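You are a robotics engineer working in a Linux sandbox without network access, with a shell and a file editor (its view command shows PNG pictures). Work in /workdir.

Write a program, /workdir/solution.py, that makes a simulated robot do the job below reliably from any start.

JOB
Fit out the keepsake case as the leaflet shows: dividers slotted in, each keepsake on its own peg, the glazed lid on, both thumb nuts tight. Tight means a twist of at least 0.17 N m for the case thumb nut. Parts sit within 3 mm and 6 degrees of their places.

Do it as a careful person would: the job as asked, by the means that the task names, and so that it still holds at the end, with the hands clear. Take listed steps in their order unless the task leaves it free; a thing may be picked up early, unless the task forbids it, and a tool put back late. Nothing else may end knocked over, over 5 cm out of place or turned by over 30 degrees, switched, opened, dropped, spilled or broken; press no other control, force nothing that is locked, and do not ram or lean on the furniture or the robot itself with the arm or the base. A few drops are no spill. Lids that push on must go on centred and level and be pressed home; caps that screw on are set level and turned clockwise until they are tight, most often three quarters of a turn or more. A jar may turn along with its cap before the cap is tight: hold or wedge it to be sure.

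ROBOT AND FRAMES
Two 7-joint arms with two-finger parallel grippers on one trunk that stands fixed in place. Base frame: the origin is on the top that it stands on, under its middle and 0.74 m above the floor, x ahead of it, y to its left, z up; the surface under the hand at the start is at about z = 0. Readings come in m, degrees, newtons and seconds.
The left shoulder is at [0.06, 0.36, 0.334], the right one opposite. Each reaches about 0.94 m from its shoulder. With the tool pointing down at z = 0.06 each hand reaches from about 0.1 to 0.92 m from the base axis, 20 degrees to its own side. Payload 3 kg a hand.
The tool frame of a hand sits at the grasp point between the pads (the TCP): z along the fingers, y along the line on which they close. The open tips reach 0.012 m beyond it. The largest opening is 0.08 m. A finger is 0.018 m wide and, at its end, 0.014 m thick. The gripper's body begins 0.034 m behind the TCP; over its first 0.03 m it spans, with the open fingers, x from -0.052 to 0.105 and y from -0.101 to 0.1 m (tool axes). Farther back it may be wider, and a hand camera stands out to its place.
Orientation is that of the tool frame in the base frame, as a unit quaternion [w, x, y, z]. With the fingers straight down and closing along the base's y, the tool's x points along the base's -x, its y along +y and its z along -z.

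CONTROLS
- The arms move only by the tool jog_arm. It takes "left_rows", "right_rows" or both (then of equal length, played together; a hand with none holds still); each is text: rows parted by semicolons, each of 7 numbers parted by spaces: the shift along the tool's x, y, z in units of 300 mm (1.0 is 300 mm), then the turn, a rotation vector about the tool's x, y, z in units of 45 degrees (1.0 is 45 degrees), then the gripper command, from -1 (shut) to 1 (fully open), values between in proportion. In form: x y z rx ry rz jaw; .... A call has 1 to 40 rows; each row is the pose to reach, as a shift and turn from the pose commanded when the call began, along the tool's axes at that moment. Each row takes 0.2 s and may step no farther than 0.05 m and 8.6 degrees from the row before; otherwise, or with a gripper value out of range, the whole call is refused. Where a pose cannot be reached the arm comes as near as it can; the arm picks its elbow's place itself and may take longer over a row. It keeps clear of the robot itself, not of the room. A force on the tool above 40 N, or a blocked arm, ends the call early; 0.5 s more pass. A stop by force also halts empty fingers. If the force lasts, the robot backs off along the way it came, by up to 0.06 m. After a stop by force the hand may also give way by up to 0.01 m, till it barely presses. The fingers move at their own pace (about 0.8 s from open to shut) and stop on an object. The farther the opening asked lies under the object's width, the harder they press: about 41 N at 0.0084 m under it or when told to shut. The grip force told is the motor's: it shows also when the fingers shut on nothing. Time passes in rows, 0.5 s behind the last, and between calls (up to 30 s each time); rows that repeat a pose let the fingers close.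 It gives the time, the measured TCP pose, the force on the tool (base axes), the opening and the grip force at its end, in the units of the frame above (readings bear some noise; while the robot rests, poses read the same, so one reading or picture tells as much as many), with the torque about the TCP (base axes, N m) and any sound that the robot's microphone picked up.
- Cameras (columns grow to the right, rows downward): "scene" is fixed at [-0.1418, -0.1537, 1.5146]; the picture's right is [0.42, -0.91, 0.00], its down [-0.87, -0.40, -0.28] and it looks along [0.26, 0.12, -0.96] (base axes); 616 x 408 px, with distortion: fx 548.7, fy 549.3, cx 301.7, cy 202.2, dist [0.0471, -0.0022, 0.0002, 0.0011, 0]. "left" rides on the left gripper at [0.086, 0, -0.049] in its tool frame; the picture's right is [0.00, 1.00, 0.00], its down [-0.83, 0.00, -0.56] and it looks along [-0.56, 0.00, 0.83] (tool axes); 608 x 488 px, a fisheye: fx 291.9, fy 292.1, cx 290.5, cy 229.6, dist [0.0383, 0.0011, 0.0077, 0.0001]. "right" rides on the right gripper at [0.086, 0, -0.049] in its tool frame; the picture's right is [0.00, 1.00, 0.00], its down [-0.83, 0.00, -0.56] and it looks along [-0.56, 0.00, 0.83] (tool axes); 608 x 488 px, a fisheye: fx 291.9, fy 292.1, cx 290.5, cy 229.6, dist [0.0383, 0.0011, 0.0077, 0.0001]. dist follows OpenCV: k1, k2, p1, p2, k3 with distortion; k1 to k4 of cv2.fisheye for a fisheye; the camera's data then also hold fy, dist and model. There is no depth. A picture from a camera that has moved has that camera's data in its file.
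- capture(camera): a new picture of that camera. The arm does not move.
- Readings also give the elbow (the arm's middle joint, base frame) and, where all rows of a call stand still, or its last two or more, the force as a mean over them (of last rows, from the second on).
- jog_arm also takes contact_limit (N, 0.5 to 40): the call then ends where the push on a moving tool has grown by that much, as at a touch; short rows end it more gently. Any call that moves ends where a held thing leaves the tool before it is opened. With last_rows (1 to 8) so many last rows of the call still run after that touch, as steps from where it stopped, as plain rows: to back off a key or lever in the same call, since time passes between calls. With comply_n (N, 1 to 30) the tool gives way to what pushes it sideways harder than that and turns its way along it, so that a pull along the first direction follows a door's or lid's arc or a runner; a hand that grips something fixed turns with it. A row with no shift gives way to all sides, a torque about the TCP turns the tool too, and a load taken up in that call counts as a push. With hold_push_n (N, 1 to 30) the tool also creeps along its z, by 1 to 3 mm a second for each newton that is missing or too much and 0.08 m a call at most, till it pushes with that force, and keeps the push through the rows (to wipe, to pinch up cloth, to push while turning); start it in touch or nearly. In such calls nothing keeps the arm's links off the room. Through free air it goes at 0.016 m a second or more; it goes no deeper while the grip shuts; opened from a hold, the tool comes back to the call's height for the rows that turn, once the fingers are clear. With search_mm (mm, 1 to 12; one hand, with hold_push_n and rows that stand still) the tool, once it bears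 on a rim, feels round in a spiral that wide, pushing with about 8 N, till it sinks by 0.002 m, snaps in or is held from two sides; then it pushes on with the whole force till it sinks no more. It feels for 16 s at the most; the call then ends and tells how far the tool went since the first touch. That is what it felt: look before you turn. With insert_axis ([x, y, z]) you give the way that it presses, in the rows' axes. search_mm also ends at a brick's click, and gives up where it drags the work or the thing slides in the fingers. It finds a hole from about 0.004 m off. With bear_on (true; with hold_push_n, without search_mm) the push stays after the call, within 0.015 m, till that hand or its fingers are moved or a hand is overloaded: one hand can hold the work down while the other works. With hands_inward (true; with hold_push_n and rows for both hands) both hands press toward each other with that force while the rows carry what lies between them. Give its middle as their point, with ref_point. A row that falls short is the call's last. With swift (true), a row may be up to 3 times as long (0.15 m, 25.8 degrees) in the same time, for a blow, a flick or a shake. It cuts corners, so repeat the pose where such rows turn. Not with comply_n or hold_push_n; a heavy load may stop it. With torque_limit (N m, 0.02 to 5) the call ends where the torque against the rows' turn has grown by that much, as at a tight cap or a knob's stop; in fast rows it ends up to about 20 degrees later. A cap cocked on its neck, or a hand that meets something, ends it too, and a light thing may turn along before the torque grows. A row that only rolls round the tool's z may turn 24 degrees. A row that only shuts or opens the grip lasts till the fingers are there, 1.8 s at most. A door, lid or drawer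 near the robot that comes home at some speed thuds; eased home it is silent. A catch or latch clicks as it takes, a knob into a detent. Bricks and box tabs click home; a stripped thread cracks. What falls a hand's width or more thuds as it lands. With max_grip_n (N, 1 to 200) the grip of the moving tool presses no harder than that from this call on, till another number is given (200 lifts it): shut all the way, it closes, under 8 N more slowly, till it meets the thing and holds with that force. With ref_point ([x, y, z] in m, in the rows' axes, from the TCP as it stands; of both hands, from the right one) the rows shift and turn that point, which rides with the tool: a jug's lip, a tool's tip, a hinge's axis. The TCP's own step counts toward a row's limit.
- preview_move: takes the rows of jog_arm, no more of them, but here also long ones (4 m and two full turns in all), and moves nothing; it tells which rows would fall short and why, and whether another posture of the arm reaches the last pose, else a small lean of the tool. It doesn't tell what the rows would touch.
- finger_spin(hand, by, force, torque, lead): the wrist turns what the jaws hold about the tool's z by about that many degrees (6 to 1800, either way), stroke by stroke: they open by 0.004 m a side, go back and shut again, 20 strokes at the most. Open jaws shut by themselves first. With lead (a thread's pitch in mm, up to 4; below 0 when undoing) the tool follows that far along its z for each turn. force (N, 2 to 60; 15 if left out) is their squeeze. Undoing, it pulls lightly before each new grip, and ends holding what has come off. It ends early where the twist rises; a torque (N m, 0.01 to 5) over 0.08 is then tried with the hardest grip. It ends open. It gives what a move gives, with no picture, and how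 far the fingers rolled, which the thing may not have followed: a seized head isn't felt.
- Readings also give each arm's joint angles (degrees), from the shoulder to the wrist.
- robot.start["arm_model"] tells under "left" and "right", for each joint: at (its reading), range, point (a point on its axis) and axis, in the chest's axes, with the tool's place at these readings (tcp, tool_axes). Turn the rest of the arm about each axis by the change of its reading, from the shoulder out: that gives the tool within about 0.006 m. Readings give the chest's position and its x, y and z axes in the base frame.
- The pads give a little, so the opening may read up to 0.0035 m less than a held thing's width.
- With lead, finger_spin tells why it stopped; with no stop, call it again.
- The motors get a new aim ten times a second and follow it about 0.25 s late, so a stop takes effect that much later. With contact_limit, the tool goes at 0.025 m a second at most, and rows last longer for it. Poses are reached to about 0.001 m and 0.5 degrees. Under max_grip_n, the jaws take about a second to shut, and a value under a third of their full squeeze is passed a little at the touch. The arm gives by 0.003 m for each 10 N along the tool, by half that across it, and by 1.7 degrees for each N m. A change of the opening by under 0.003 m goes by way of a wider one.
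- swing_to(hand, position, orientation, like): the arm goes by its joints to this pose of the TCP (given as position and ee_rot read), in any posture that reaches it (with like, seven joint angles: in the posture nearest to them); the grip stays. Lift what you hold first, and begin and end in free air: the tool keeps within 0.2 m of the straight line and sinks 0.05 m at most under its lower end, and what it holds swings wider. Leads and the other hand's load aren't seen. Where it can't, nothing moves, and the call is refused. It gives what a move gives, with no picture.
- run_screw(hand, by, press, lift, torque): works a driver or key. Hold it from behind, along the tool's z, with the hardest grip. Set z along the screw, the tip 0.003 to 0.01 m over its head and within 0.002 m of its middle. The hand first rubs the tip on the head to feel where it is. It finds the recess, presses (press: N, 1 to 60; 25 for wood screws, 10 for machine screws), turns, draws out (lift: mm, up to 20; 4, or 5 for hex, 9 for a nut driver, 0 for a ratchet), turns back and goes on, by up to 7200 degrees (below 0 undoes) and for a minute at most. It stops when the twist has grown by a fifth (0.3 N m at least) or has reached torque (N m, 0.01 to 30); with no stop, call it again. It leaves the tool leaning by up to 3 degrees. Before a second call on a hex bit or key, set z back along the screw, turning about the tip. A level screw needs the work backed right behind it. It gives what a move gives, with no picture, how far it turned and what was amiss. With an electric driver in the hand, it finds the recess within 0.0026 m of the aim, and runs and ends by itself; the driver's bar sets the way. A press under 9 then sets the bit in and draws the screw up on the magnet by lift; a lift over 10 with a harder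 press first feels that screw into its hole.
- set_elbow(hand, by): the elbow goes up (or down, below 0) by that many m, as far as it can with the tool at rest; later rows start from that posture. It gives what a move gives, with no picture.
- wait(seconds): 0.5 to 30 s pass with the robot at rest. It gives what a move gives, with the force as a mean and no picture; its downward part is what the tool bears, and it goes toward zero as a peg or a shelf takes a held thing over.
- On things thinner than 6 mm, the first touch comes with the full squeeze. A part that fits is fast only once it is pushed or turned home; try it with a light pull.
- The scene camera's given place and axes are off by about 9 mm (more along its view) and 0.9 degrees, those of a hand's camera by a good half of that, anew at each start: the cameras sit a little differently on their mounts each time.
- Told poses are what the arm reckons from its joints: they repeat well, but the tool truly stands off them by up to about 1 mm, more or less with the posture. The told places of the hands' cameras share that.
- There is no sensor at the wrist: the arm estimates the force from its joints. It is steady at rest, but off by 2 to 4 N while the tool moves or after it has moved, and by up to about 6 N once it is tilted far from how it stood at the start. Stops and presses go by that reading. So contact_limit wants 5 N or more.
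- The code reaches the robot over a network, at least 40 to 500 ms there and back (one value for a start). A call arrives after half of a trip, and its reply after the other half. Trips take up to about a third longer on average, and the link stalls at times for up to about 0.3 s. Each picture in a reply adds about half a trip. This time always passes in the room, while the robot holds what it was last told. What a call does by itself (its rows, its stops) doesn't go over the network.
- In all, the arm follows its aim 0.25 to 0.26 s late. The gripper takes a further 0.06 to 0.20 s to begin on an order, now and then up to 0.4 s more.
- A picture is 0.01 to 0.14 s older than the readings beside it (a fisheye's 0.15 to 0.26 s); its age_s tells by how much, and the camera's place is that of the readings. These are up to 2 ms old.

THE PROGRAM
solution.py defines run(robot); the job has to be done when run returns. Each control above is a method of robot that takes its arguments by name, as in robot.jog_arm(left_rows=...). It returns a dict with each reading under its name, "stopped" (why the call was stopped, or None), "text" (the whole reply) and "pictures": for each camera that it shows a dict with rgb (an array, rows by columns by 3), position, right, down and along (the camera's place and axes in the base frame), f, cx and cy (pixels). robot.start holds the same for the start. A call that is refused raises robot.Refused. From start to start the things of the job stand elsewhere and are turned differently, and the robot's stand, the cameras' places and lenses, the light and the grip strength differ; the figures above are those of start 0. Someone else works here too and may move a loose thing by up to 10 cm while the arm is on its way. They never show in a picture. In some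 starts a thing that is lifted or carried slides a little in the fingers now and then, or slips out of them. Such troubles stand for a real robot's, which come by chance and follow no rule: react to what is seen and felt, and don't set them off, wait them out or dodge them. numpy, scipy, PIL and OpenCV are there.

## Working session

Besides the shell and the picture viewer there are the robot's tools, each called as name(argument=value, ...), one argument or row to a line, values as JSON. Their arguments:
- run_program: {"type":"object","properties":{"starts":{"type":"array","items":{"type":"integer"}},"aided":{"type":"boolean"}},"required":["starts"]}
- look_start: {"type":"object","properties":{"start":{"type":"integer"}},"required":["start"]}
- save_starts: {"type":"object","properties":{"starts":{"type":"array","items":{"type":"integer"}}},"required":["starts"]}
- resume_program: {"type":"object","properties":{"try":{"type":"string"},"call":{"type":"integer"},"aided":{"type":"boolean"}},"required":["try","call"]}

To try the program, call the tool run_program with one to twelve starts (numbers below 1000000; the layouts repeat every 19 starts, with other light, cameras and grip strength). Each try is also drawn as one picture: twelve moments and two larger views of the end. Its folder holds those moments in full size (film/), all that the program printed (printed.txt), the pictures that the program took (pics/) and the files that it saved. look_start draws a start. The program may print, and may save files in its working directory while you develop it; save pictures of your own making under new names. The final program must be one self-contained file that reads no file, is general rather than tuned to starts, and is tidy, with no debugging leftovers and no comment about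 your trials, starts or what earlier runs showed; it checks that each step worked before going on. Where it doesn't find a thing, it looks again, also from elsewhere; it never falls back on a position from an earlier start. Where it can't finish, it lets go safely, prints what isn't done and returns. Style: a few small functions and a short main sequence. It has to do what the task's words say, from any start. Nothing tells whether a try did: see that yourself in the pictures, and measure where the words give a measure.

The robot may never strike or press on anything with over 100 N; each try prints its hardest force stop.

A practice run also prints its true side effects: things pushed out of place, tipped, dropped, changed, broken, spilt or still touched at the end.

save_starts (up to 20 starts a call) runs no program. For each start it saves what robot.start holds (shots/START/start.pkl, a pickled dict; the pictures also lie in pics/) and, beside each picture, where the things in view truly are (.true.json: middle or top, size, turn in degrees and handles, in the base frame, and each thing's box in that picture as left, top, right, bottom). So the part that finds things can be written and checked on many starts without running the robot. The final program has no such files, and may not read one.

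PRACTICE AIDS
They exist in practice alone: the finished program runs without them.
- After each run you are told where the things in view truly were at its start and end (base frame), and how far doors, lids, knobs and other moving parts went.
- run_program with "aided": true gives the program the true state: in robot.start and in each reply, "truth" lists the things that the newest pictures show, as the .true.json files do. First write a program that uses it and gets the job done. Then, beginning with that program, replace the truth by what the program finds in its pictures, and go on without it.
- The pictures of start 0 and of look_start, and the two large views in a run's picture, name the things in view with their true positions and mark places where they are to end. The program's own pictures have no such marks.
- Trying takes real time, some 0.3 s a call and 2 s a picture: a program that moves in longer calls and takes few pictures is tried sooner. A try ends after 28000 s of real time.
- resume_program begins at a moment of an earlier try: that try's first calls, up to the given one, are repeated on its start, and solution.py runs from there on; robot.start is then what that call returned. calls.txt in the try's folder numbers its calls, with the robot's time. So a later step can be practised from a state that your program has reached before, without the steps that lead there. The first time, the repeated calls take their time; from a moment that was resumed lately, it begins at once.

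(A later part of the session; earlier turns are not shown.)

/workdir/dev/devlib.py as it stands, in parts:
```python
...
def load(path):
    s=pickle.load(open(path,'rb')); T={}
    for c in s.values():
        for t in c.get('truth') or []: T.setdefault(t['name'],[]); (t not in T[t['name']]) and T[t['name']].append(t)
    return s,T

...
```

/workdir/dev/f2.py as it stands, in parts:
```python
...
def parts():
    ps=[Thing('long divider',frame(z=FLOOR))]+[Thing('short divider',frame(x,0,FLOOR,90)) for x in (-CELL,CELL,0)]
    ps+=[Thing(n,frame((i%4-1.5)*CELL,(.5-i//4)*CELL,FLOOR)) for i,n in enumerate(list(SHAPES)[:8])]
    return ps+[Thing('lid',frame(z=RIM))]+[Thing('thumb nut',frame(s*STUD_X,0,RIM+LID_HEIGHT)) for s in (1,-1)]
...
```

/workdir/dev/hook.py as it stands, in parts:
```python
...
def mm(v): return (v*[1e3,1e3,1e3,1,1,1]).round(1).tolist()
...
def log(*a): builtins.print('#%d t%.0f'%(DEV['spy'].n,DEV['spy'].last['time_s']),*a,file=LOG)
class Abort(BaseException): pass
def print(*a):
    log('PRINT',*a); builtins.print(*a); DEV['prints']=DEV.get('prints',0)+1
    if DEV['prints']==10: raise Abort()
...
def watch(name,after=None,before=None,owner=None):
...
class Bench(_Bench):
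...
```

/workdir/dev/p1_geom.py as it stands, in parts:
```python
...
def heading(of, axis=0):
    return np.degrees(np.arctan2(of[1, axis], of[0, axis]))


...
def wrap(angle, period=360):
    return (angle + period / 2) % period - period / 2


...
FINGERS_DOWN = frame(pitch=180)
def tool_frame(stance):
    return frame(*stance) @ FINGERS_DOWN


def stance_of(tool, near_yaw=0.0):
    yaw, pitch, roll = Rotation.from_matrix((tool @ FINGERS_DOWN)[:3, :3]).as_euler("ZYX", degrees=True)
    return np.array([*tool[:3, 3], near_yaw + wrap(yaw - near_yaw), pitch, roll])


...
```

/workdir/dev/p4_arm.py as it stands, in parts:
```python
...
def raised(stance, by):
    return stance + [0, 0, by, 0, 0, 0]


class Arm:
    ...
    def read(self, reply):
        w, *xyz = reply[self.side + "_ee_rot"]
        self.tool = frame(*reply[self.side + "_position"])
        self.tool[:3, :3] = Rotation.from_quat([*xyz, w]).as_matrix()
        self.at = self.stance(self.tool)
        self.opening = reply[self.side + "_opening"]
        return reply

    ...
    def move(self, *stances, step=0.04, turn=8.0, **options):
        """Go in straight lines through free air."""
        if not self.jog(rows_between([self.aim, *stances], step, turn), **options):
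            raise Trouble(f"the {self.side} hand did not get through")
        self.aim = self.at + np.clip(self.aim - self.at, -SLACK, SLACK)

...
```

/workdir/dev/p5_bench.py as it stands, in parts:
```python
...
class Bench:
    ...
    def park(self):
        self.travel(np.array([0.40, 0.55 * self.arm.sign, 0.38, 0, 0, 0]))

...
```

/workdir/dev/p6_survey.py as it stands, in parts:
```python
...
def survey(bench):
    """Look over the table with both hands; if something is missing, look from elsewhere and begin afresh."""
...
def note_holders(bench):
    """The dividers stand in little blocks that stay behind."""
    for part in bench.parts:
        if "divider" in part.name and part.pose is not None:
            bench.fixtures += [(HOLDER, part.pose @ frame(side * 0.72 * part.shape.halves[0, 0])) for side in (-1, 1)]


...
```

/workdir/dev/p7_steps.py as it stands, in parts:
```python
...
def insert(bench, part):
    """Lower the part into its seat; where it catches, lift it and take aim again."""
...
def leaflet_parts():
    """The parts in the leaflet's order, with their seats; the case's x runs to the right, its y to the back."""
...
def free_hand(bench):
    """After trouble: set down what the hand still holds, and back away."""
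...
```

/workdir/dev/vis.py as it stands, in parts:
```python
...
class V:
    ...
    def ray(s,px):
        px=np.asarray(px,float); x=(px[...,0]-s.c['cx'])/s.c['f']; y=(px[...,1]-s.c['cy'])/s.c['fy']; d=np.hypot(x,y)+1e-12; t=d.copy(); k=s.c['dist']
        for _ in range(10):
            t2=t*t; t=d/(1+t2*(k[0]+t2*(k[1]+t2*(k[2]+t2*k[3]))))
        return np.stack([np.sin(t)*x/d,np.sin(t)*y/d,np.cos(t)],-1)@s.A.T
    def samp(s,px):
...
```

```bash
cd /workdir/dev; cat p7_steps.py hook.py
```

```text
# ---------------------------------------------------------------- taking a part

APPROACH = 0.11
PITCHES = np.arange(-45, 66, 3)
PITCHED = np.array([tool_frame([0, 0, 0, 0, pitch]) for pitch in PITCHES])
TIP_DEPTHS = np.min(PITCHED[:, 2, :3] @ hand_points(OPEN).T, axis=1)


def set_down_pose(kind, in_hand):
    """The cost and the tool frame for setting a held thing down at the origin: standing if can be, else lying."""
    poses = PITCHED @ in_hand
    tilts = np.degrees(np.arccos(np.clip(poses[:, 2, 2], -1, 1)))
    depths = np.min(poses[:, 2, :3] @ kind.skin.T, axis=1) + poses[:, 2, 3]
    costs = abs(PITCHES) / 50 + np.where(tilts < 16, tilts / 6, 9 + abs(tilts - 90) / 10) + 20 * (TIP_DEPTHS < depths + 3 * MM)
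    best = np.argmin(costs)
    return costs[best], frame(*-(poses[best] @ kind.middle)[:2, 3], -depths[best]) @ PITCHED[best]


def upright_grips(kind):
    """Costs and tool frames, in the part's frame, from which it can go straight into the case."""
    return [(0, frame(yaw=turn) @ frame(x, y, kind.hold, yaw) @ FINGERS_DOWN) for turn in kind.turns for x, y, yaw in kind.handles]


def slanted_grips(part):
    """The same for a keepsake or nut that lies on its side or stands in a tight place, and has to be set down first."""
    turns = (0, -10, 10, 170, 180, 190) if 45 < lean(part.pose) < 135 else range(0, 360, 15)
    for turn in turns:
        across = frame(yaw=heading(inverse(part.pose), 2) + turn)
        plumb = np.degrees(np.arctan2(*(part.pose @ across)[2, [0, 2]]))
        for pitch, shift, back in itertools.product(range(-39, 60, 3), (0, 4, -5), (3, 7, 9)):
            grip = across @ frame(z=part.kind.waist + shift * MM, pitch=plumb + pitch) @ FINGERS_DOWN @ frame(z=-back * MM)
            yield set_down_pose(part.kind, inverse(grip))[0] + (back / 8) ** 4 + abs(shift) / 20, grip


def grip_options(bench, part, grips):
    """Those of the grips that leave the hand room, the easiest first."""
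    ranked = []
    for cost, grip in grips:
        stances = [arm.stance(part.pose @ grip) for arm in bench.arms]
        pitch, roll = stances[0][4:]
        cost += abs(pitch) / 50 + abs(roll) / 6
        if -40 < pitch < 60 and abs(roll) < 16:
            ranked.append((cost + min(map(Arm.strain, bench.arms, stances)), cost, grip))
    for _, cost, grip in sorted((each for each in ranked if each[0] < 30), key=lambda each: each[0]):
        tools = [part.pose @ grip @ frame(z=-back) for back in (APPROACH, 0.06, 0.04, 0.02, 0)]
        if bench.cramp(tools[-1:], part.kind.gap, part) < np.inf:
            yield cost + bench.cramp(tools, part.kind.gap, part) + 2 * bench.hidden(part, tools[-1]), tools[::4], grip


def approach(bench, part):
    """Bring a hand to a short way from the part. Returns its grip, and whether that lets it put the part in."""
    seat = bench.case.pose @ part.seat
    far = {arm: min(8, arm.strain(np.r_[seat[:3, 3], arm.easy_yaw(seat[:3, 3]), 0, 0])) for arm in bench.arms}
    try:
        move = bench.choose(grip_options(bench, part, upright_grips(part.kind)), far, part.kind.gap)
        return move.plan, far[move.arm] < 8
    except Trouble:
        if not part.kind.round:
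            raise
    options = itertools.islice(grip_options(bench, part, slanted_grips(part)), 150)
    return bench.choose(options, dict.fromkeys(bench.arms, 0), part.kind.gap).plan, False


def close_in(bench, part, grip):
    """Bring the fingers round the part in steps, keeping it in sight."""
    arm, before, views = bench.arm, part.pose, []
    for back, options in ((0.04, {}), (0, {"contact_limit": 10}), (0, {"contact_limit": 10})):
        views.append(arm.look())
        pose = sharpen(part.kind, before, views, bench.in_front(part)).pose
        edges = fit(part.shape, pose, views[-1:], 0.5, 0.2, (1,), bench.in_front(part))
        paint = likeness(part.kind, pose[None], [Sight(views[-1], bench.obstacles(part), bench.mat)])[1]
        if edges.support < 0.3 or paint < -0.45:
            raise Trouble("it is not where it was")
        part.pose = pose
        arm.move(arm.stance(pose @ grip @ frame(z=-back)), step=0.02, **options)


def take(bench, part):
    """Grip and lift a part. Tells whether it can go into the case in this grip."""
    grip, direct = approach(bench, part)
    close_in(bench, part, grip)
    arm = bench.arm
    in_hand = inverse(arm.tool) @ part.pose
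    arm.grip(0, part.kind.force)
    arm.grip(0, part.kind.force)
    if arm.opening < 1.5 * MM:
        arm.grip(part.kind.gap)
        raise Trouble("the fingers shut on nothing")
    bench.load, bench.width = part, arm.opening
    bench.in_hand = frame(y=-(in_hand @ grip)[1, 3]) @ in_hand
    part.pose = None
    arm.move(raised(arm.aim, 0.02), step=0.005)
    return direct


# ---------------------------------------------------------------- putting it down or in

PLAY = {"divider": ((1, 0.4, 0.2), (0.2, 0.1, 0.4)), "lid": ((1.5, 0.7, 1.5), (3, 2, 0.7))}
NUDGES = np.array([(0, 0), (0, 0), (1, 0), (-1, 0), (0, 1), (0, -1)]) * MM


def look_at_load(bench):
    """Find how the load sits in the fingers now."""
    view, kind = bench.arm.look(), bench.load.kind
    play = PLAY.get(kind.role, ((2, 0.5, 3), (0.3, 0.3, 0.01)))
    found = fit(Assembly((kind.shape, bench.in_hand)), view.tool, [view], *play, (16, 6, 2, 1))
    if found.support < 0.45:
        raise Trouble("it does not show in the fingers as it should")
    change = inverse(view.tool) @ found.pose
    if kind.round:
        # One picture tells little along the line of sight, so only a clear slide counts.
        sight = (bench.in_hand @ kind.middle - CAMERA_MOUNT)[:3, 3]
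        slide = change[2, 3] - change[0, 3] * sight[2] / sight[0]
        change = frame(z=slide * (abs(slide) > 2 * MM))
    bench.in_hand = change @ bench.in_hand
    return view


def let_go(bench, kind):
    """Open the fingers a little and draw them back."""
    arm = bench.arm
    arm.grip(arm.opening + (0.012 if kind.role == "lid" else 3.5 * MM))
    bench.load = None
    for back, step in ((0.02, 0.005), (0.045, 0.02)):
        arm.move(arm.stance(tool_frame(arm.aim) @ frame(z=-back)), step=step)


def free_spots(bench, count=16):
    """Places with the most room about them, on the mat if can be."""
    spots = np.array([(x, y, 0.02) for x in np.arange(0.18, 0.52, 0.02) for y in np.arange(-0.3, 0.56, 0.02)])
    spots = spots[np.ptp(bench.ground(spots[:, None] + 0.035 * SPOKES), axis=1) == 0]
    merit = np.minimum(bench.clearance(spots), 0.09) - 0.1 * np.abs(spots[:, 1]) + 2 * bench.ground(spots)
    return [frame(x, y, bench.ground(np.array([x, y, 0]))) for x, y, _ in spots[np.argsort(-merit)[:count * 4:4]]]


def rest_options(bench, kind):
    """Ways to set the load down where it can be seen and taken again."""
    tool = set_down_pose(kind, bench.in_hand)[1]
    for spot, yaw in itertools.product(free_spots(bench), range(0, 360, 30)):
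        down = spot @ frame(yaw=yaw) @ tool
        tools, rest = [frame(z=0.04) @ down, down, down @ frame(z=-0.065)], down @ bench.in_hand
        skin = apply(rest, kind.skin)
        if bench.clearance(skin).min() > 0.01 and (kind.round or np.all(bench.ground(skin))):
            cost = bench.cramp(tools, kind.gap) + 10 * abs(spot[1, 3])
            if lean(rest) > 45:
                next_tool = tool_frame([*(rest @ kind.middle)[:2, 3], spot[2, 3] + 0.02, heading(rest, 2) + 180, -30, 0])
                cost += min(20, bench.cramp([next_tool], kind.gap) + min(arm.strain(arm.stance(next_tool)) for arm in bench.arms))
            yield cost, tools, None


def set_down(bench):
    """Put the load on a free spot, upright if the grip allows, to take it anew."""
    part, arm = bench.load, bench.arm
    stance = bench.choose(rest_options(bench, part.kind)).stances[1]
    arm.lower(raised(stance, -2 * MM), 1.2 * MM, 6 if part.kind.round else 15)
    part.pose, part.doubtful = tool_frame(stance) @ bench.in_hand, True
    let_go(bench, part.kind)


def seat_options(bench, part):
    """Ways to hold the part in its seat, by the room that they leave for the hand; a low keepsake may lean a little."""
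    kind, hand = part.kind, hand_points(bench.arm.opening + MM)
    unturned = frame(yaw=-heading(FINGERS_DOWN @ bench.in_hand)) if kind.round else np.eye(4)
    leans = (0, -3.5, 3.5, -7, 7) if kind.role == "keepsake" and kind.hold < 0.028 else (0,)
    for yaw, roll in itertools.product(kind.turns, leans):
        seat = part.seat @ frame(yaw=yaw) @ frame(z=0.006, roll=roll) @ frame(z=-0.006) @ unturned
        tool = bench.case.pose @ seat @ inverse(bench.in_hand)
        room = bench.room(np.vstack([apply(frame(z=over) @ tool, hand) for over in (1.5 * MM, 0.012)]))
        if room > -1.5 * MM:
            yield 2.5 * max(0, 3 - room / MM) + abs(roll) / 10, [frame(z=kind.hover) @ tool, tool], seat


def take_aim(bench, part):
    """Hover over the seat and look at both the part and the case; returns the stance that seats it."""
    arm = bench.arm
    seat = bench.choose(seat_options(bench, part)).plan
    view = look_at_load(bench)
    hiding = [(part.shape, view.tool @ bench.in_hand)] + [(each.shape, each.pose) for each in bench.parts if each.seated and each.kind.round]
    case = fit(bench.outfit(), bench.case.pose, [view], (2.5, 2.5, 0.7), (0.15, 0.15, 0.7), (12, 4, 1), hiding)
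    if case.support < 0.5:
        bench.unsure = True
        raise Trouble("the case is not where it was")
    bench.place_case(case.pose)
    nudge = NUDGES[part.misses % len(NUDGES)] * (1.7 if part.kind.round else 0.9)
    return arm.stance(case.pose @ seat @ inverse(bench.in_hand) @ frame(*nudge) @ inverse(view.tool) @ arm.tool)


def goes_in(arm, kind, goal):
    """Lower the load from just over its seat, and tell whether it got there."""
    near = arm.jog(rows_between([arm.aim, raised(goal, kind.entry + 4 * MM)], 0.01, 8), contact_limit=10)
    return near and arm.lower(goal, *((MM, 7) if kind.round else (1.4 * MM, 12))) < kind.home


def insert(bench, part):
    """Lower the part into its seat; where it catches, lift it and take aim again."""
    # A divider that has caught is turned in the fingers, and has to be set straight first.
    for _ in range(1 if part.kind.role == "divider" else 4):
        goal = take_aim(bench, part)
        if goes_in(bench.arm, part.kind, goal):
            return
        part.misses += 1
        bench.arm.move(raised(goal, part.kind.hover), step=0.005)
    raise Trouble("it does not go in")


def check_seat(bench, part):
    """Look whether the part sits in its seat."""
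    arm = bench.arm
    arm.grip(0.05)
    view, seat = arm.look(), bench.case.pose @ part.seat
    found = fit(part.shape, seat, [view], 1, (1.5, 1.5, 0.01) if part.kind.round else 0.3, (4, 1), bench.obstacles(part))
    if found.support < 0.4 or np.any(apart(seat, found.pose) > (3 * MM, 6)):
        raise Trouble("it does not sit in its place")
    part.seated, part.pose = True, seat


# ---------------------------------------------------------------- the thumb nuts

TWIST = 0.26


def tighten(bench, part):
    """Spin the nut down its stud until the twist is reached."""
    arm, seat = bench.arm, bench.case.pose @ part.seat
    nut, bench.load = arm.tool @ bench.in_hand, None
    for by in (360, 1080, 1080, 1080, 1080):
        reply = arm.read(bench.robot.finger_spin(hand=arm.side, by=by, force=20, torque=TWIST, lead=1.0))
        arm.aim, arm.gap = arm.at, arm.opening
        guess = frame(*arm.at[:2], max(seat[2, 3], nut[2, 3] - reply["fingers rolled"] / 360 * MM))
        found = fit(part.shape, guess, [arm.look()], (1.5, 1.5, 1), (0.1, 0.1, 0.01))
        if found.support < 0.5:
            raise Trouble("it did not take the thread")
        nut = found.pose
        if reply["fingers rolled"] < by - 1 and nut[2, 3] < seat[2, 3] + 2 * MM:
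            bench.place_case(frame(*(nut - seat)[:3, 3]) @ bench.case.pose)
            return
        arm.move(np.r_[nut[:2, 3], nut[2, 3] + part.kind.hold, arm.aim[3], 0, 0])
    raise Trouble("it does not come tight")


# ---------------------------------------------------------------- the job

def leaflet_parts():
    """The parts in the leaflet's order, with their seats; the case's x runs to the right, its y to the back."""
    keepsakes = ["urchin shell", "pine cone", "thread reel", "table bell",
                 "bottle cork", "chess pawn", "toy lighthouse", "painted egg"]
    return [Thing("long divider", frame(z=FLOOR)),
            *[Thing("short divider", frame(x, 0, FLOOR, 90)) for x in (-CELL, CELL, 0)],
            *[Thing(name, frame((n % 4 - 1.5) * CELL, (0.5 - n // 4) * CELL, FLOOR)) for n, name in enumerate(keepsakes)],
            Thing("lid", frame(z=RIM)),
            *[Thing("thumb nut", frame(x, 0, RIM + LID_HEIGHT)) for x in (STUD_X, -STUD_X)]]


def free_hand(bench):
    """After trouble: set down what the hand still holds, and back away."""
    arm = bench.arm
    arm.read(bench.robot.wait(seconds=0.5))
    try:
        if bench.load and arm.opening > max(0.6 * bench.width, 0.8 * MM):
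            arm.move(raised(arm.aim, 0.05), step=0.01)
            return set_down(bench)
        bench.load = None
        arm.move(arm.stance(tool_frame(arm.aim) @ frame(z=-0.04)), step=0.01)
    except Trouble as trouble:
        print("The hand does not come free:", trouble)
        bench.unsure = True


def install(bench, part):
    """Get one part into its place, looking for it again and trying anew after any trouble."""
    for _ in range(8):
        try:
            if bench.load:
                set_down(bench)
            locate(bench, part)
            if not take(bench, part):
                continue
            insert(bench, part)
            if part.kind.role == "nut":
                tighten(bench, part)
            let_go(bench, part.kind)
            return check_seat(bench, part)
        except Trouble as trouble:
            print(f"{part.name}: {trouble}")
            part.doubtful = True
            free_hand(bench)
    raise Trouble(f"the {part.name} could not be put in its place")


def run(robot):
    bench = Bench(robot, leaflet_parts())
    try:
        for bench.arm in bench.arms:
            bench.arm.move(raised(bench.arm.aim, max(0, 0.37 - bench.arm.aim[2])))
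            bench.park()
        survey(bench)
        note_holders(bench)
        for part in bench.parts:
            install(bench, part)
        bench.park()
        print("The case is fitted out.")
    except (Trouble, robot.Refused) as trouble:
        print(f"Stopped: {trouble}. Not done:", ", ".join(part.name for part in bench.parts if not part.seated))


# ---------------------------------------------------------------- DEV ONLY
import pickle, time, traceback, builtins, resource
np.set_printoptions(precision=4, suppress=True, linewidth=250)
def P(T): return np.r_[T[:3,3]*1000,Rotation.from_matrix(T[:3,:3]).as_euler('ZYX',degrees=True)].round(1).tolist()
def mm(v): return (v*[1e3,1e3,1e3,1,1,1]).round(1).tolist()
TN={'case':'keepsake case','lid':'glazed case lid','thumb nut':'case thumb nut'}
LOG=open('log.txt','w',buffering=1); DEV=dict(fits=[],states=[],loads=[],depth=0)
def log(*a): builtins.print('#%d t%.0f'%(DEV['spy'].n,DEV['spy'].last['time_s']),*a,file=LOG)
class Abort(BaseException): pass
def print(*a):
    log('PRINT',*a); builtins.print(*a); DEV['prints']=DEV.get('prints',0)+1
    if DEV['prints']==10: raise Abort()
class Spy:
    def __init__(s, robot):
        s.r=robot; s.start=robot.start; s.Refused=robot.Refused; s.n=0; s.shots={}; s.last=robot.start; s.truth={}; DEV['spy']=s; s.note(robot.start)
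    def note(s,r):
        names={t['name'] for t in r.get('truth') or []}
        b=DEV.get('bench')
        for n in names:
            new=[t for t in r['truth'] if t['name']==n]; old=s.truth.get(n)
            if old and not (b and b.load and TN.get(b.load.name,b.load.name)==n):
                for t in new:
                    o=min(old,key=lambda o:np.linalg.norm(np.subtract(o['centre'],t['centre'])))
                    if np.linalg.norm(np.subtract(o['centre'],t['centre']))>.0025 and len(new)<=len(old) and not (b and DEV.get('part') and TN.get(DEV['part'].name,DEV['part'].name)==n and t['centre'][2]>.025 and abs(t['centre'][0]-b.case.pose[0,3])<.08): log('TRUTH-CHANGE',n,o['centre'],'->',t['centre'],'tilt',t['tilt'])
            if old and len(new)<len(old): 
                for t in new: old=sorted(old,key=lambda o:np.linalg.norm(np.subtract(o['centre'],t['centre'])))[1:]
                new=new+old
            s.truth[n]=new
    def __getattr__(s,name):
        def call(**kw):
            if s.last['time_s']>2600: raise Abort()
            r=getattr(s.r,name)(**kw); s.n+=1
            if name=='capture':
                h=kw['camera']; c={k:v for k,v in r['pictures'][h].items() if k!='rgb'}; c.update(truth=r.get('truth'),hand=h,opening=s.last.get(h+'_opening'),call=s.n)
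                s.shots[s.n]=c; s.note(r)
            elif name!='preview_move':
                s.last=r
                extra=[l[:200] for l in r['text'].split('\n') if l.strip() and not l.startswith(('left_','right_','chest','time_s','truth','stops so far')) and 'joints allow' not in l and 'as much as was asked' not in l]
                if extra or (r['stopped'] and 'as much as was asked' not in r['stopped']): log(name,'STOP' if r['stopped'] else '',r['stopped'],extra)
            elif 'every row is in reach' not in r: log('preview',r['text'][:160].replace('\n',' '))
            return r
        return call
def nearest_truth(name,c):
    ts=DEV['spy'].truth.get(TN.get(name,name))
    return min(ts,key=lambda t:np.linalg.norm(np.subtract(t['centre'],c))) if ts else None
def terr(thing,pose=None):
    pose=thing.pose if pose is None else pose
    if pose is None: return 'NONE '+str([(t['centre'],t['tilt']) for t in DEV['spy'].truth.get(TN.get(thing.name,thing.name),[])])
    c=(pose@thing.kind.middle)[:3,3]; t=nearest_truth(thing.name,c)
    if t is None: return 'at %s tilt %d'%((c*1e3).round().tolist(),lean(pose))
    e=(c-t['centre'])*1e3; bad=np.linalg.norm(e[:2])>6 or abs(lean(pose)-t['tilt'])>15
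    return '%sat %s err %s tilt %d/%d'%('BAD ' if bad else '',(c*1e3).round().tolist(),e.round(1).tolist(),lean(pose),t['tilt'])
def state(b):
    return dict(call=DEV['spy'].n,arm=b.arm.side,mounts=[a.mount for a in b.arms],gaps=[a.gap for a in b.arms],case=b.case.pose,mat=b.mat,parts=[(p.pose,p.seated) for p in b.parts],fix=[(('leaflet' if s is LEAFLET else 'holder'),p) for s,p in b.fixtures[3:]])
def dump(): pickle.dump(dict(shots=DEV['spy'].shots,states=DEV['states'],loads=DEV['loads']),open('meta.pkl','wb'))
def watch(name,after=None,before=None,owner=None):
    old=getattr(owner,name) if owner else globals()[name]
    def new(*a,**k):
        n=len(DEV['fits']); pre=before(*a) if before else None
        try: r=old(*a,**k)
        except Trouble as e:
            log(name,'TROUBLE',e,' '.join(DEV['fits'][n:][-12:])); raise
        if after:
            m=after(r,pre,*a)
            if m is not None: log(name,m,'|',' '.join(DEV['fits'][n:][-12:]))
        return r
    setattr(owner,name,new) if owner else globals().__setitem__(name,new)
_fit=fit
def fit(*a,**k):
    r=_fit(*a,**k); DEV['fits'].append('%s%.2f/%d'%('' if lean(r.pose)<3 else '%d:'%lean(r.pose),r.support,r.count)); DEV['fit']=r; return r
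def pre_install(b,p):
    DEV['part']=p; DEV['states'].append(state(b)); dump(); log('=====',p.name,'cpu %.0f'%time.process_time())
def pre_load(b):
    DEV['loads'].append((DEV['spy'].n+2,b.load.name,b.in_hand)); return b.in_hand
def held(b): return str(P(FINGERS_DOWN@b.in_hand))+' '+terr(b.load,b.arm.tool@b.in_hand)
watch('search',lambda r,_,b,t,s: t.name+' '+terr(t))
watch('calibrate',lambda r,_,b,v: '%s mount %s case %s'%(b.arm.side,P(b.arm.mount),P(b.case.pose)))
watch('install',None,pre_install)
watch('approach',lambda r,_,b,p: '%s %s direct %s'%(b.arm.side,mm(b.arm.stance(p.pose@r[0])),r[1]))
watch('look_closer',lambda r,_,b,p: terr(p)+' doubtful %s'%p.doubtful)
watch('close_in',lambda r,_,b,p,g: terr(p))
watch('goes_in',lambda r,_,*a: 'MISS' if not r else None)
watch('take',lambda r,_,b,p: 'width %.1f in hand %s'%(b.width*1e3,P(FINGERS_DOWN@b.in_hand)))
watch('look_at_load',lambda r,pre,b: 'change %s %s'%(P(inverse(pre)@b.in_hand),terr(b.load,b.arm.tool@b.in_hand)),pre_load)
watch('take_aim',lambda r,_,b,p: 'goal %s case %s %s'%(mm(r),P(b.case.pose)[:4],(nearest_truth('case',np.zeros(3)) or {}).get('centre')))
watch('lower',lambda r,_,a,s,*k: 'left %.1f lag %s F %s'%(r*1e3,mm(a.at-s)[:4],DEV['spy'].last[a.side+'_contact_force']),owner=Arm)
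watch('set_down',lambda r,p,b: terr(p),lambda b:b.load)
watch('check_seat',lambda r,_,b,p: terr(p)+' fit '+str(P(inverse(p.pose)@DEV['fit'].pose)))
watch('tighten',lambda r,_,b,p: str(DEV['spy'].truth.get('case thumb nut')))
watch('make_out',lambda r,_,b,v: 'mat %s case %s'%(P(b.mat),P(b.case.pose)))
_Bench=Bench
class Bench(_Bench):
    def __init__(s,*a): super().__init__(*a); DEV['bench']=s
_run=run
def run(robot):
    robot=Spy(robot)
    try: globals().get('main',_run)(robot)
    except Abort: builtins.print('DEV ABORT')
    except Exception: builtins.print(traceback.format_exc()); log(traceback.format_exc())
    log('END cpu %.0f rss %.0f MB'%(time.process_time(),resource.getrusage(resource.RUSAGE_SELF).ru_maxrss/1e3)); dump()
```

```bash
cd /workdir; ls; ls runs | tail -8; for s in 0 1 4 6 7; do d=runs/021_start$s; tail -1 $d/log.txt; tail -1 $d/calls.txt | cut -c1-100; ls $d/pics | wc -l; done; grep -h -i -A3 'finger_spin' runs/016*/printed.txt | head -20; grep -n "=====" runs/021_start7/log.txt
```

```text
dev
pics
runs
shots
solution.py
start0
018_start0
019_start0
020_start0
021_start0
021_start1
021_start4
021_start6
021_start7
#825 t1267 END cpu 186 rss 236 MB
825 1266.7 s jog_arm
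292
#461 t749 END cpu 131 rss 217 MB
461 748.8 s jog_arm
194
#763 t1273 END cpu 225 rss 216 MB
763 1272.8 s capture
312
#414 t720 END cpu 187 rss 305 MB
414 720.3 s jog_arm
166
#446 t876 END cpu 113 rss 218 MB
446 876.4 s jog_arm
208
   #37 finger_spin t=358 None ['fingers rolled: 720.0', 'strokes: 6']
spun at [407.8  -19.8   90.9   75.05   0.18   0.14] lag [ 0.67 -2.3  -4.74  0.1   0.19  0.17] F [-0.1  1.7 -0.7] open 0.0378 # 37
[{'name': 'case thumb nut', 'centre': [0.408, -0.02, 0.084], 'size': [0.025, 0.025, 0.01], 'yaw': 30.0, 'tilt': 0, 'foot_top_z': [0.079, 0.089]}, {'name': 'case thumb nut', 'centre': [0.4, -0.189, 0.014], 'size': [0.025, 0.025, 0.01], 'yaw': -60.0, 'tilt': 0, 'foot_top_z': [0.009, 0.019]}]
{'stopped': None, 'time_s': 358.4, 'right_position': [0.4078, -0.0198, 0.0909], 'right_ee_rot': [-0.002, -0.609, 0.793, 0.0], 'right_contact_force': [-0.1, 1.7, -0.7], 'right_mean force': [-0.18, 1.42, -0.92], 'right_wrist_torque': [-0.43, 0.03, -0.12], 'right_opening': 0.0378, 'right_grip_force': 0.0, 'right_elbow': [0.176, -0.24, 0.6151], 'fingers rolled': 720.0, 'strokes': 6, 'pictures': {}}
   #40 finger_spin t=411 None ['fingers rolled: 720.0', 'strokes: 6']
spun at [408.   -20.5   89.9   75.05   0.59   0.17] lag [ 0.87 -3.   -5.74  0.1   0.6   0.2 ] F [-0.5 -1.   0.1] open 0.0378 # 40
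[{'name': 'case thumb nut', 'centre': [0.408, -0.02, 0.082], 'size': [0.025, 0.025, 0.01], 'yaw': 30.0, 'tilt': 0, 'foot_top_z': [0.077, 0.087]}, {'name': 'case thumb nut', 'centre': [0.4, -0.189, 0.014], 'size': [0.025, 0.025, 0.01], 'yaw': -60.0, 'tilt': 0, 'foot_top_z': [0.009, 0.019]}]
   #43 finger_spin t=465 None ['fingers rolled: 720.0', 'strokes: 6']
spun at [407.9  -21.1   87.4   74.79   0.96  -0.13] lag [ 0.77 -3.6  -8.24 -0.15  0.97 -0.1 ] F [ 0.4 -1.5 -0.6] open 0.0378 # 43
[{'name': 'case thumb nut', 'centre': [0.408, -0.021, 0.08], 'size': [0.025, 0.025, 0.01], 'yaw': 30.0, 'tilt': 0, 'foot_top_z': [0.075, 0.085]}, {'name': 'case thumb nut', 'centre': [0.4, -0.189, 0.014], 'size': [0.025, 0.025, 0.01], 'yaw': -60.0, 'tilt': 0, 'foot_top_z': [0.009, 0.019]}]
===== thumb nut 49
19:#62 t102 ===== long divider cpu 51
```

```bash
cd /workdir/dev; cat h1.py; cat g1.py; cat devlib.py; ls ../runs/016*; cat ../runs/016*/printed.txt | cut -c1-400 | tail -30
```

```text
from devlib import *
from f2 import Fake
TN={'case':'keepsake case','lid':'glazed case lid','thumb nut':'case thumb nut'}
def layout(n):
    d=json.load(open(f'../shots/{n}/pics/000_scene.true.json')); ts=d if isinstance(d,list) else d['things']
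    T={}
    for t in ts: T.setdefault(t['name'],[]).append(t)
    b=Bench(Fake,leaflet_parts()); c=T['keepsake case'][0]
    b.place_case(frame(*c['centre'][:2],MAT_Z,wrap(c['yaw']+90,180)-90))
    ld=T['long divider'][0]['centre']; b.mat=frame(ld[0]+.058,ld[1])
    behind=b.mat@frame(.1855); b.fixtures.append((LEAFLET,behind@frame(z=.005,pitch=30))); b.walls.append((WALL,behind))
    for p in b.parts:
        l=T.get(TN.get(p.name,p.name))
        if not l: print('missing',n,p.name); continue
        t=l.pop(0); p.truth=t
        p.pose=frame(*t['centre'],t['yaw'],t['tilt'])@inverse(p.kind.middle)
        p.pose=settled(p.kind,p.pose[None],b.ground)[0]
    note_holders(b)
    return b
def best(b,options,arms):
    moves=[]
    for (cost,tools,plan),(arm,extra) in itertools.product(options,arms.items()):
        st=[arm.stance(t) for t in tools]; strain=max(arm.strain(s) for s in st)
        moves.append(Move(cost+extra+strain,arm,st,plan))
    moves=sorted((m for m in moves if m.cost<50),key=lambda m:m.cost)
    return moves
def plan(b,p):
    seat=b.case.pose@p.seat
    far={arm:min(8,arm.strain(np.r_[seat[:3,3],arm.easy_yaw(seat[:3,3]),0,0])) for arm in b.arms}
    m=best(b,grip_options(b,p,upright_grips(p.kind)),far)
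    if m: return 'direct' if far[m[0].arm]<8 else 'handover',m
    if p.kind.round:
        m=best(b,itertools.islice(grip_options(b,p,slanted_grips(p)),150),dict.fromkeys(b.arms,0))
        if m: return 'slant',m
    return 'NONE',[]
if __name__=='__main__':
  for n in map(int,sys.argv[1:]):
    b=layout(n)
    for p in b.parts:
        if p.pose is None: continue
        t0=time.time(); how,m=plan(b,p)
        if how!='direct' or m[0].cost>3.0:
            print(n,p.name,(p.pose[:2,3]*1e3).round(),'tilt %d'%lean(p.pose),how,len(m),*(['%.1f'%m[0].cost,m[0].arm.side,(m[0].stances[1]*[1e3,1e3,1e3,1,1,1]).round(), 'tilt after %d'%lean(set_down_pose(p.kind,inverse(m[0].plan))[1]@inverse(m[0].plan)) if how=='slant' else ''] if m else []),'%.1fs'%(time.time()-t0))
        p.seated=True; b.place_case(b.case.pose)
from devlib import *
from f2 import Fake
from f1 import err
def bench_at(r,k=0):
    st=r.states[k]; b=Bench(Fake,leaflet_parts()); b.mat=st['mat']; b.case.pose=st['case']
    for (n,p) in st['fix']: b.fixtures.append((LEAFLET if n=='leaflet' else HOLDER,p))
    for p,(pose,seated) in zip(b.parts,st['parts']): p.pose,p.seated=pose,seated
    return b
def truths(views):
    T={}
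    for v in views:
        for t in v.truth or []: T.setdefault(t['name'],[]); (t not in T[t['name']]) and T[t['name']].append(t)
    return T
if __name__=='__main__':
  for name in ('017_start0','017_start4','017_start6'):
    r=Run(name); b=bench_at(r); b.fixtures=b.fixtures[:4]
    views=[r.view(n) for n in (8,12,16,33,37,41)]; T=truths(views)
    for p in b.parts: p.pose=None
    sights=[Sight(v,b.obstacles(),b.mat) for v in views]
    for kn in ('long divider','short divider'):
      k=KINDS[kn]
      for spot in itertools.islice(likely_spots(k,sights),5):
        rough=rough_poses(k,spot,sights,b.ground)[0]; sh=sharpen(k,rough.pose,views,b.obstacles())
        g,s=likeness(k,sh.pose[None],sights)
        print(name,kn,P(spot)[[0,1,3]],'rough %.3f %.2f'%rough[:2],err(k,rough.pose,T),'| sharp %.2f gain %.3f %.2f'%(sh.support,g[0],s[0]),err(k,sh.pose,T))
import pickle, glob, sys, time, json, os
D=os.path.dirname(os.path.abspath(__file__))
for f in sorted(glob.glob(D+'/p[0-9]_*.py')): exec(compile(open(f).read(),f,'exec'))
np.set_printoptions(precision=4,suppress=True,linewidth=200)
def grid(ims,n,out='/tmp/a.png'):
    h=max(i.shape[0] for i in ims); w=max(i.shape[1] for i in ims)
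    W=np.zeros((h*((len(ims)+n-1)//n),w*n,3),np.uint8)
    for k,i in enumerate(ims): W[k//n*h:k//n*h+i.shape[0],k%n*w:k%n*w+i.shape[1]]=i
    cv2.imwrite(out,W)
def overlay(view,items,size=None,out=300,label='',gain=1.0):
    """items: (shape,pose); crop round the first unless size is None"""
    pts=[view.project(apply(p,edge_scan(s,p,view)[0])) for s,p in items]
    if size is None: o=np.zeros(2); sc=out/608; w,h=608,488
    else:
        s,p=items[0]; c=apply(p,[0,0,getattr(s,'height',0.02)/2]); w=h=size/np.linalg.norm(c-view.camera[:3,3])*300; o=view.project(c)-w/2; sc=out/w
    im=cv2.warpAffine(view.image[...,::-1],np.array([[sc,0,-o[0]*sc],[0,sc,-o[1]*sc]]),(int(w*sc),int(h*sc)),flags=cv2.INTER_CUBIC)
    im=(255*(np.clip(im,0,255)/255)**(1/gain)).astype(np.uint8)
    for q,col in zip(pts,itertools.cycle([(0,255,0),(0,0,255),(255,255,0)])):
        for p in q: cv2.circle(im,tuple(np.round((p-o)*sc*16).astype(int)),12,col,-1,cv2.LINE_AA,4)
    im=np.ascontiguousarray(im[::-1,::-1]); cv2.putText(im,label,(3,13),0,.45,(0,255,255),1); return im
def P(T): return np.r_[T[:3,3]*1000,Rotation.from_matrix(T[:3,:3]).as_euler('ZYX',degrees=True)].round(2)
def true_pose(t): return frame(*t['centre'][:2],t['foot_top_z'][0],t['yaw'])
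def load(path):
    s=pickle.load(open(path,'rb')); T={}
    for c in s.values():
        for t in c.get('truth') or []: T.setdefault(t['name'],[]); (t not in T[t['name']]) and T[t['name']].append(t)
    return s,T

def loadrun(run):
    d=pickle.load(open(f'{D}/../runs/{run}/shots.pkl','rb'))
    for c in d['shots'].values(): c['rgb']=cv2.imdecode(c['rgb'],1)
    return d

class Run:
    def __init__(s,name):
        s.dir=f'{D}/../runs/{name}'; m=pickle.load(open(s.dir+'/meta.pkl','rb')); s.shots=m['shots']; s.states=m['states']
        s.files=dict(zip(sorted(s.shots),sorted((f for f in glob.glob(s.dir+'/pics/*.png') if not os.path.basename(f).startswith('000')),key=lambda f:int(os.path.basename(f).split('_')[0]))[-len(s.shots):] ))
        s.mounts=dict(zip(('left','right'),s.states[-1]['mounts'])) if s.states else {}
    def view(s,n,mount=None):
        c=dict(s.shots[n]); c['rgb']=cv2.imread(s.files[n])[...,::-1]
        v=View(c,c['opening'],s.mounts[c['hand']] if mount is None else mount); v.hand=c['hand']; v.n=n; v.truth=c['truth']; return v
def lines(view,segs,col=(0,255,0),sc=1):
    im=cv2.resize(np.uint8(view.image[...,::-1]),None,fx=sc,fy=sc,interpolation=cv2.INTER_CUBIC)
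    for a,b in segs:
        p=np.linspace(a,b,40); q=view.project(p); ok=np.linalg.norm((q-view.centre)/view.focal,axis=1)<1.1
        for u in q[ok]: cv2.circle(im,tuple(np.round((u*sc+(sc-1)/2)*16).astype(int)),14,col,-1,cv2.LINE_AA,4)
    return np.ascontiguousarray(im[::-1,::-1])
calls.txt
film
film.png
pics
printed.txt
shots.pkl
solution.py
   #43 finger_spin t=465 None ['fingers rolled: 720.0', 'strokes: 6']
spun at [407.9  -21.1   87.4   74.79   0.96  -0.13] lag [ 0.77 -3.6  -8.24 -0.15  0.97 -0.1 ] F [ 0.4 -1.5 -0.6] open 0.0378 # 43
[{'name': 'case thumb nut', 'centre': [0.408, -0.021, 0.08], 'size': [0.025, 0.025, 0.01], 'yaw': 30.0, 'tilt': 0, 'foot_top_z': [0.075, 0.085]}, {'name': 'case thumb nut', 'centre': [0.4, -0.189, 0.014], 'size': [0.025, 0.025, 0.01], 'yaw': -60.0, 'tilt': 0, 'foot_top_z': [0.009, 0.019]}]
===== thumb nut 49
thumb nut right yaw 105 cost 0.1 [ 400.1  -189.54    9.18] 0.97 shot 12
thumb nut right yaw 105 cost 0.1 [ 400.12 -189.46    8.63] 0.94 shot 13
thumb nut right yaw 105 cost 0.1 [ 400.07 -189.34    8.41] 0.88 shot 14
held at [ 399.7  -189.4    42.8   104.79    0.14    0.18] lag [-0.42  0.06  0.4  -0.21  0.14  0.18] F [-1.1 -1.3 -3.3] open 0.0236 # 62
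   grip 40.9 in hand [ 0.01  0.   14.83]
   #63 preview right hand would fall short: row 9, 10, 11, 12, 13, 14, 15, 16, 17, 18, 19 (row 9: the arm would meet the other arm; short by 0.033 m and 2.0 degrees; no clear posture reaches the last pose from here; it does with the tool turned by [-4.0, -14.0, 0.0] degrees about the base axes)
   #64 preview right hand would fall short: row 9, 10, 11, 12, 13, 14, 15, 16, 17, 18, 19 (row 9: the arm would meet the other arm; short by 0.033 m and 0.0 degrees; no clear posture reaches the last pose from here; it does with the tool turned by [4.0, -15.0, 0.0] degrees about the base axes)
   #65 preview right hand would fall short: row 9, 10, 11, 12, 13, 14, 15, 16, 17, 18, 19 (row 9: the arm would meet the other arm; short by 0.033 m and 2.0 degrees; another posture of the arm reaches the last pose)
   #66 preview right hand would fall short: row 9, 10, 11, 12, 13, 14, 15, 16, 17, 18, 19 (row 9: the arm would meet the other arm; short by 0.033 m and 4.0 degrees; another posture of the arm reaches the last pose)
   #67 preview right hand would fall short: row 9, 10, 11, 12, 13, 14, 15, 16, 17, 18, 19 (row 9: the arm would meet the other arm; short by 0.034 m and 5.0 degrees; another posture of the arm reaches the last pose)
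   #68 preview right hand would fall short: row 9, 10, 11, 12, 13, 14, 15, 16, 17, 18, 19 (row 9: the arm would meet the other arm; short by 0.034 m and 7.0 degrees; another posture of the arm reaches the last pose)
   #69 preview right hand would fall short: row 9, 10, 11, 12, 13, 14, 15, 16, 17, 18, 19 (row 9: the arm would meet the other arm; short by 0.033 m and 7.0 degrees; another posture of the arm reaches the last pose)
   #70 preview right hand would fall short: row 9, 10, 11, 12, 13, 14, 15, 16, 17, 18, 19 (row 9: the arm would meet the other arm; short by 0.034 m and 9.0 degrees; another posture of the arm reaches the last pose)
   #71 preview right hand would fall short: row 9, 10, 11, 12, 13, 14, 15, 16, 17, 18, 19 (row 9: the arm would meet the other arm; short by 0.033 m and 9.0 degrees; another posture of the arm reaches the last pose)
   #72 preview right hand would fall short: row 15, 16, 17, 18, 19, 20, 21, 22, 23, 24, 25, 26, 27, 28 (row 15: the arm would meet the other arm; short by 0.015 m and 5.0 degrees; no clear posture reaches the last pose from here; it does with the tool turned by [-4.0, -14.0, 0.0] degrees about the base axes)
   #73 preview right hand would fall short: row 15, 16, 17, 18, 19, 20, 21, 22, 23, 24, 25, 26, 27, 28 (row 15: the arm would meet the other arm; short by 0.014 m and 5.0 degrees; another posture of the arm reaches the last pose)
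Traceback (most recent call last):
  File "solution.py", line 581, in run
    try: main(robot,L,R)
         ~~~~^^^^^^^^^^^
  File "solution.py", line 651, in main
    m=b.choose(opts,[a]); v=a.look(); pose=inhand(b,v)
  File "solution.py", line 537, in choose
    raise Trouble("no hand finds room to get there")
<run_path>.Trouble: no hand finds room to get there
```

```bash
cd /workdir/dev; python - <<'E'
import re
def sub(f,a,b):
    s=open(f).read(); assert s.count(a)==1,(f,a,s.count(a)); open(f,'w').write(s.replace(a,b))
sub('p1_geom.py','''    yaw, pitch, roll = Rotation.from_matrix((tool @ FINGERS_DOWN)[:3, :3]).as_euler("ZYX", degrees=True)
    return np.array([*tool[:3, 3], near_yaw + wrap(yaw - near_yaw), pitch, roll])''',
'''    turn = tool @ FINGERS_DOWN
    pitch, roll = np.degrees(np.arctan2([-turn[2, 0], turn[2, 1]], [np.hypot(*turn[:2, 0]), turn[2, 2]]))
    return np.array([*tool[:3, 3], near_yaw + wrap(heading(turn) - near_yaw), pitch, roll])''')
sub('p7_steps.py','''    for _ in range(8):
        try:
            if bench.load:''','''    for _ in range(10):
        try:
            if bench.load:''')
sub('p7_steps.py','''        except Trouble as trouble:
            print(f"{part.name}: {trouble}")''','''        except (Trouble, bench.robot.Refused) as trouble:
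            print(f"{part.name}: {trouble}")''')
sub('p7_steps.py','''    except Trouble as trouble:
        print("The hand does not come free:", trouble)''','''    except (Trouble, bench.robot.Refused) as trouble:
        print("The hand does not come free:", trouble)''')
s=open('p7_steps.py').read()
s=s[:s.index('def run(robot):')]+'''def retire(bench):
    """Put down what the hand may still hold, and take it out of the way."""
    if bench.load:
        free_hand(bench)
    try:
        bench.park()
    except (Trouble, bench.robot.Refused) as trouble:
        print("The hand is not parked:", trouble)


def run(robot):
    bench = Bench(robot, leaflet_parts())
    try:
        for bench.arm in bench.arms:
            bench.arm.move(raised(bench.arm.aim, max(0, 0.37 - bench.arm.aim[2])))
            bench.park()
        survey(bench)
        note_holders(bench)
        for part in bench.parts:
            install(bench, part)
        print("The case is fitted out.")
    except (Trouble, robot.Refused) as trouble:
        print(f"Stopped: {trouble}. Not done:", ", ".join(part.name for part in bench.parts if not part.seated))
    retire(bench)
'''
open('p7_steps.py','w').write(s)
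sub('hook.py','''    log('PRINT',*a); builtins.print(*a); DEV['prints']=DEV.get('prints',0)+1
    if DEV['prints']==10: raise Abort()''','''    log('PRINT',*a); builtins.print(*a); DEV['prints']=DEV.get('prints',0)+1
    if DEV['prints']==DEV.get('patience',99): raise Skip()''')
sub('hook.py','class Abort(BaseException): pass','class Abort(BaseException): pass\nclass Skip(BaseException): pass')
sub('hook.py',"if s.last['time_s']>2600: raise Abort()","if s.last['time_s']>DEV.get('limit',2600): raise Abort()")
sub('hook.py',"""watch('approach',""","""_install=install
def install(b,p):
    if b.parts.index(p) not in DEV.get('subset',range(15)): return
    DEV['prints']=0
    try: _install(b,p)
    except Skip:
        log('SKIP',p.name); DEV['prints']=-99; free_hand(b)
watch('approach',""")
sub('hook.py',"""mm(a.at-s)[:4],DEV['spy'].last[a.side+'_contact_force'])""","""mm(a.at-s)[:4],DEV['spy'].last[a.side+'_contact_force']+DEV['spy'].last[a.side+'_wrist_torque'])""")
open('p1_geom.py').read()
E
python - <<'E'
import json
out={}
for n in range(19):
    d=json.load(open(f'/workdir/shots/{n}/pics/000_scene.true.json')); ts=d if isinstance(d,list) else d['things']
    c=[t for t in ts if t['name']=='keepsake case'][0]['centre']; out[n]=c[:2]
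print(out)
E
python - <<'E'
import sys; sys.path.insert(0,'/workdir/dev')
from devlib import *
for st in ([.4,.1,.2,30,20,-7],[.4,.1,.2,-170,-50,12]):
    print(stance_of(tool_frame(st)))
E
```

```text
{0: [0.407, 0.115], 1: [0.407, 0.215], 2: [0.407, 0.115], 3: [0.407, 0.115], 4: [0.4, 0.118], 5: [0.407, 0.115], 6: [0.421, 0.202], 7: [0.407, 0.215], 8: [0.407, 0.065], 9: [0.407, 0.215], 10: [0.407, 0.215], 11: [0.407, 0.215], 12: [0.407, 0.115], 13: [0.407, 0.165], 14: [0.404, 0.172], 15: [0.357, 0.065], 16: [0.432, 0.086], 17: [0.407, 0.215], 18: [0.407, 0.015]}
[ 0.4  0.1  0.2 30.  20.  -7. ]
[   0.4    0.1    0.2 -170.   -50.    12. ]
```

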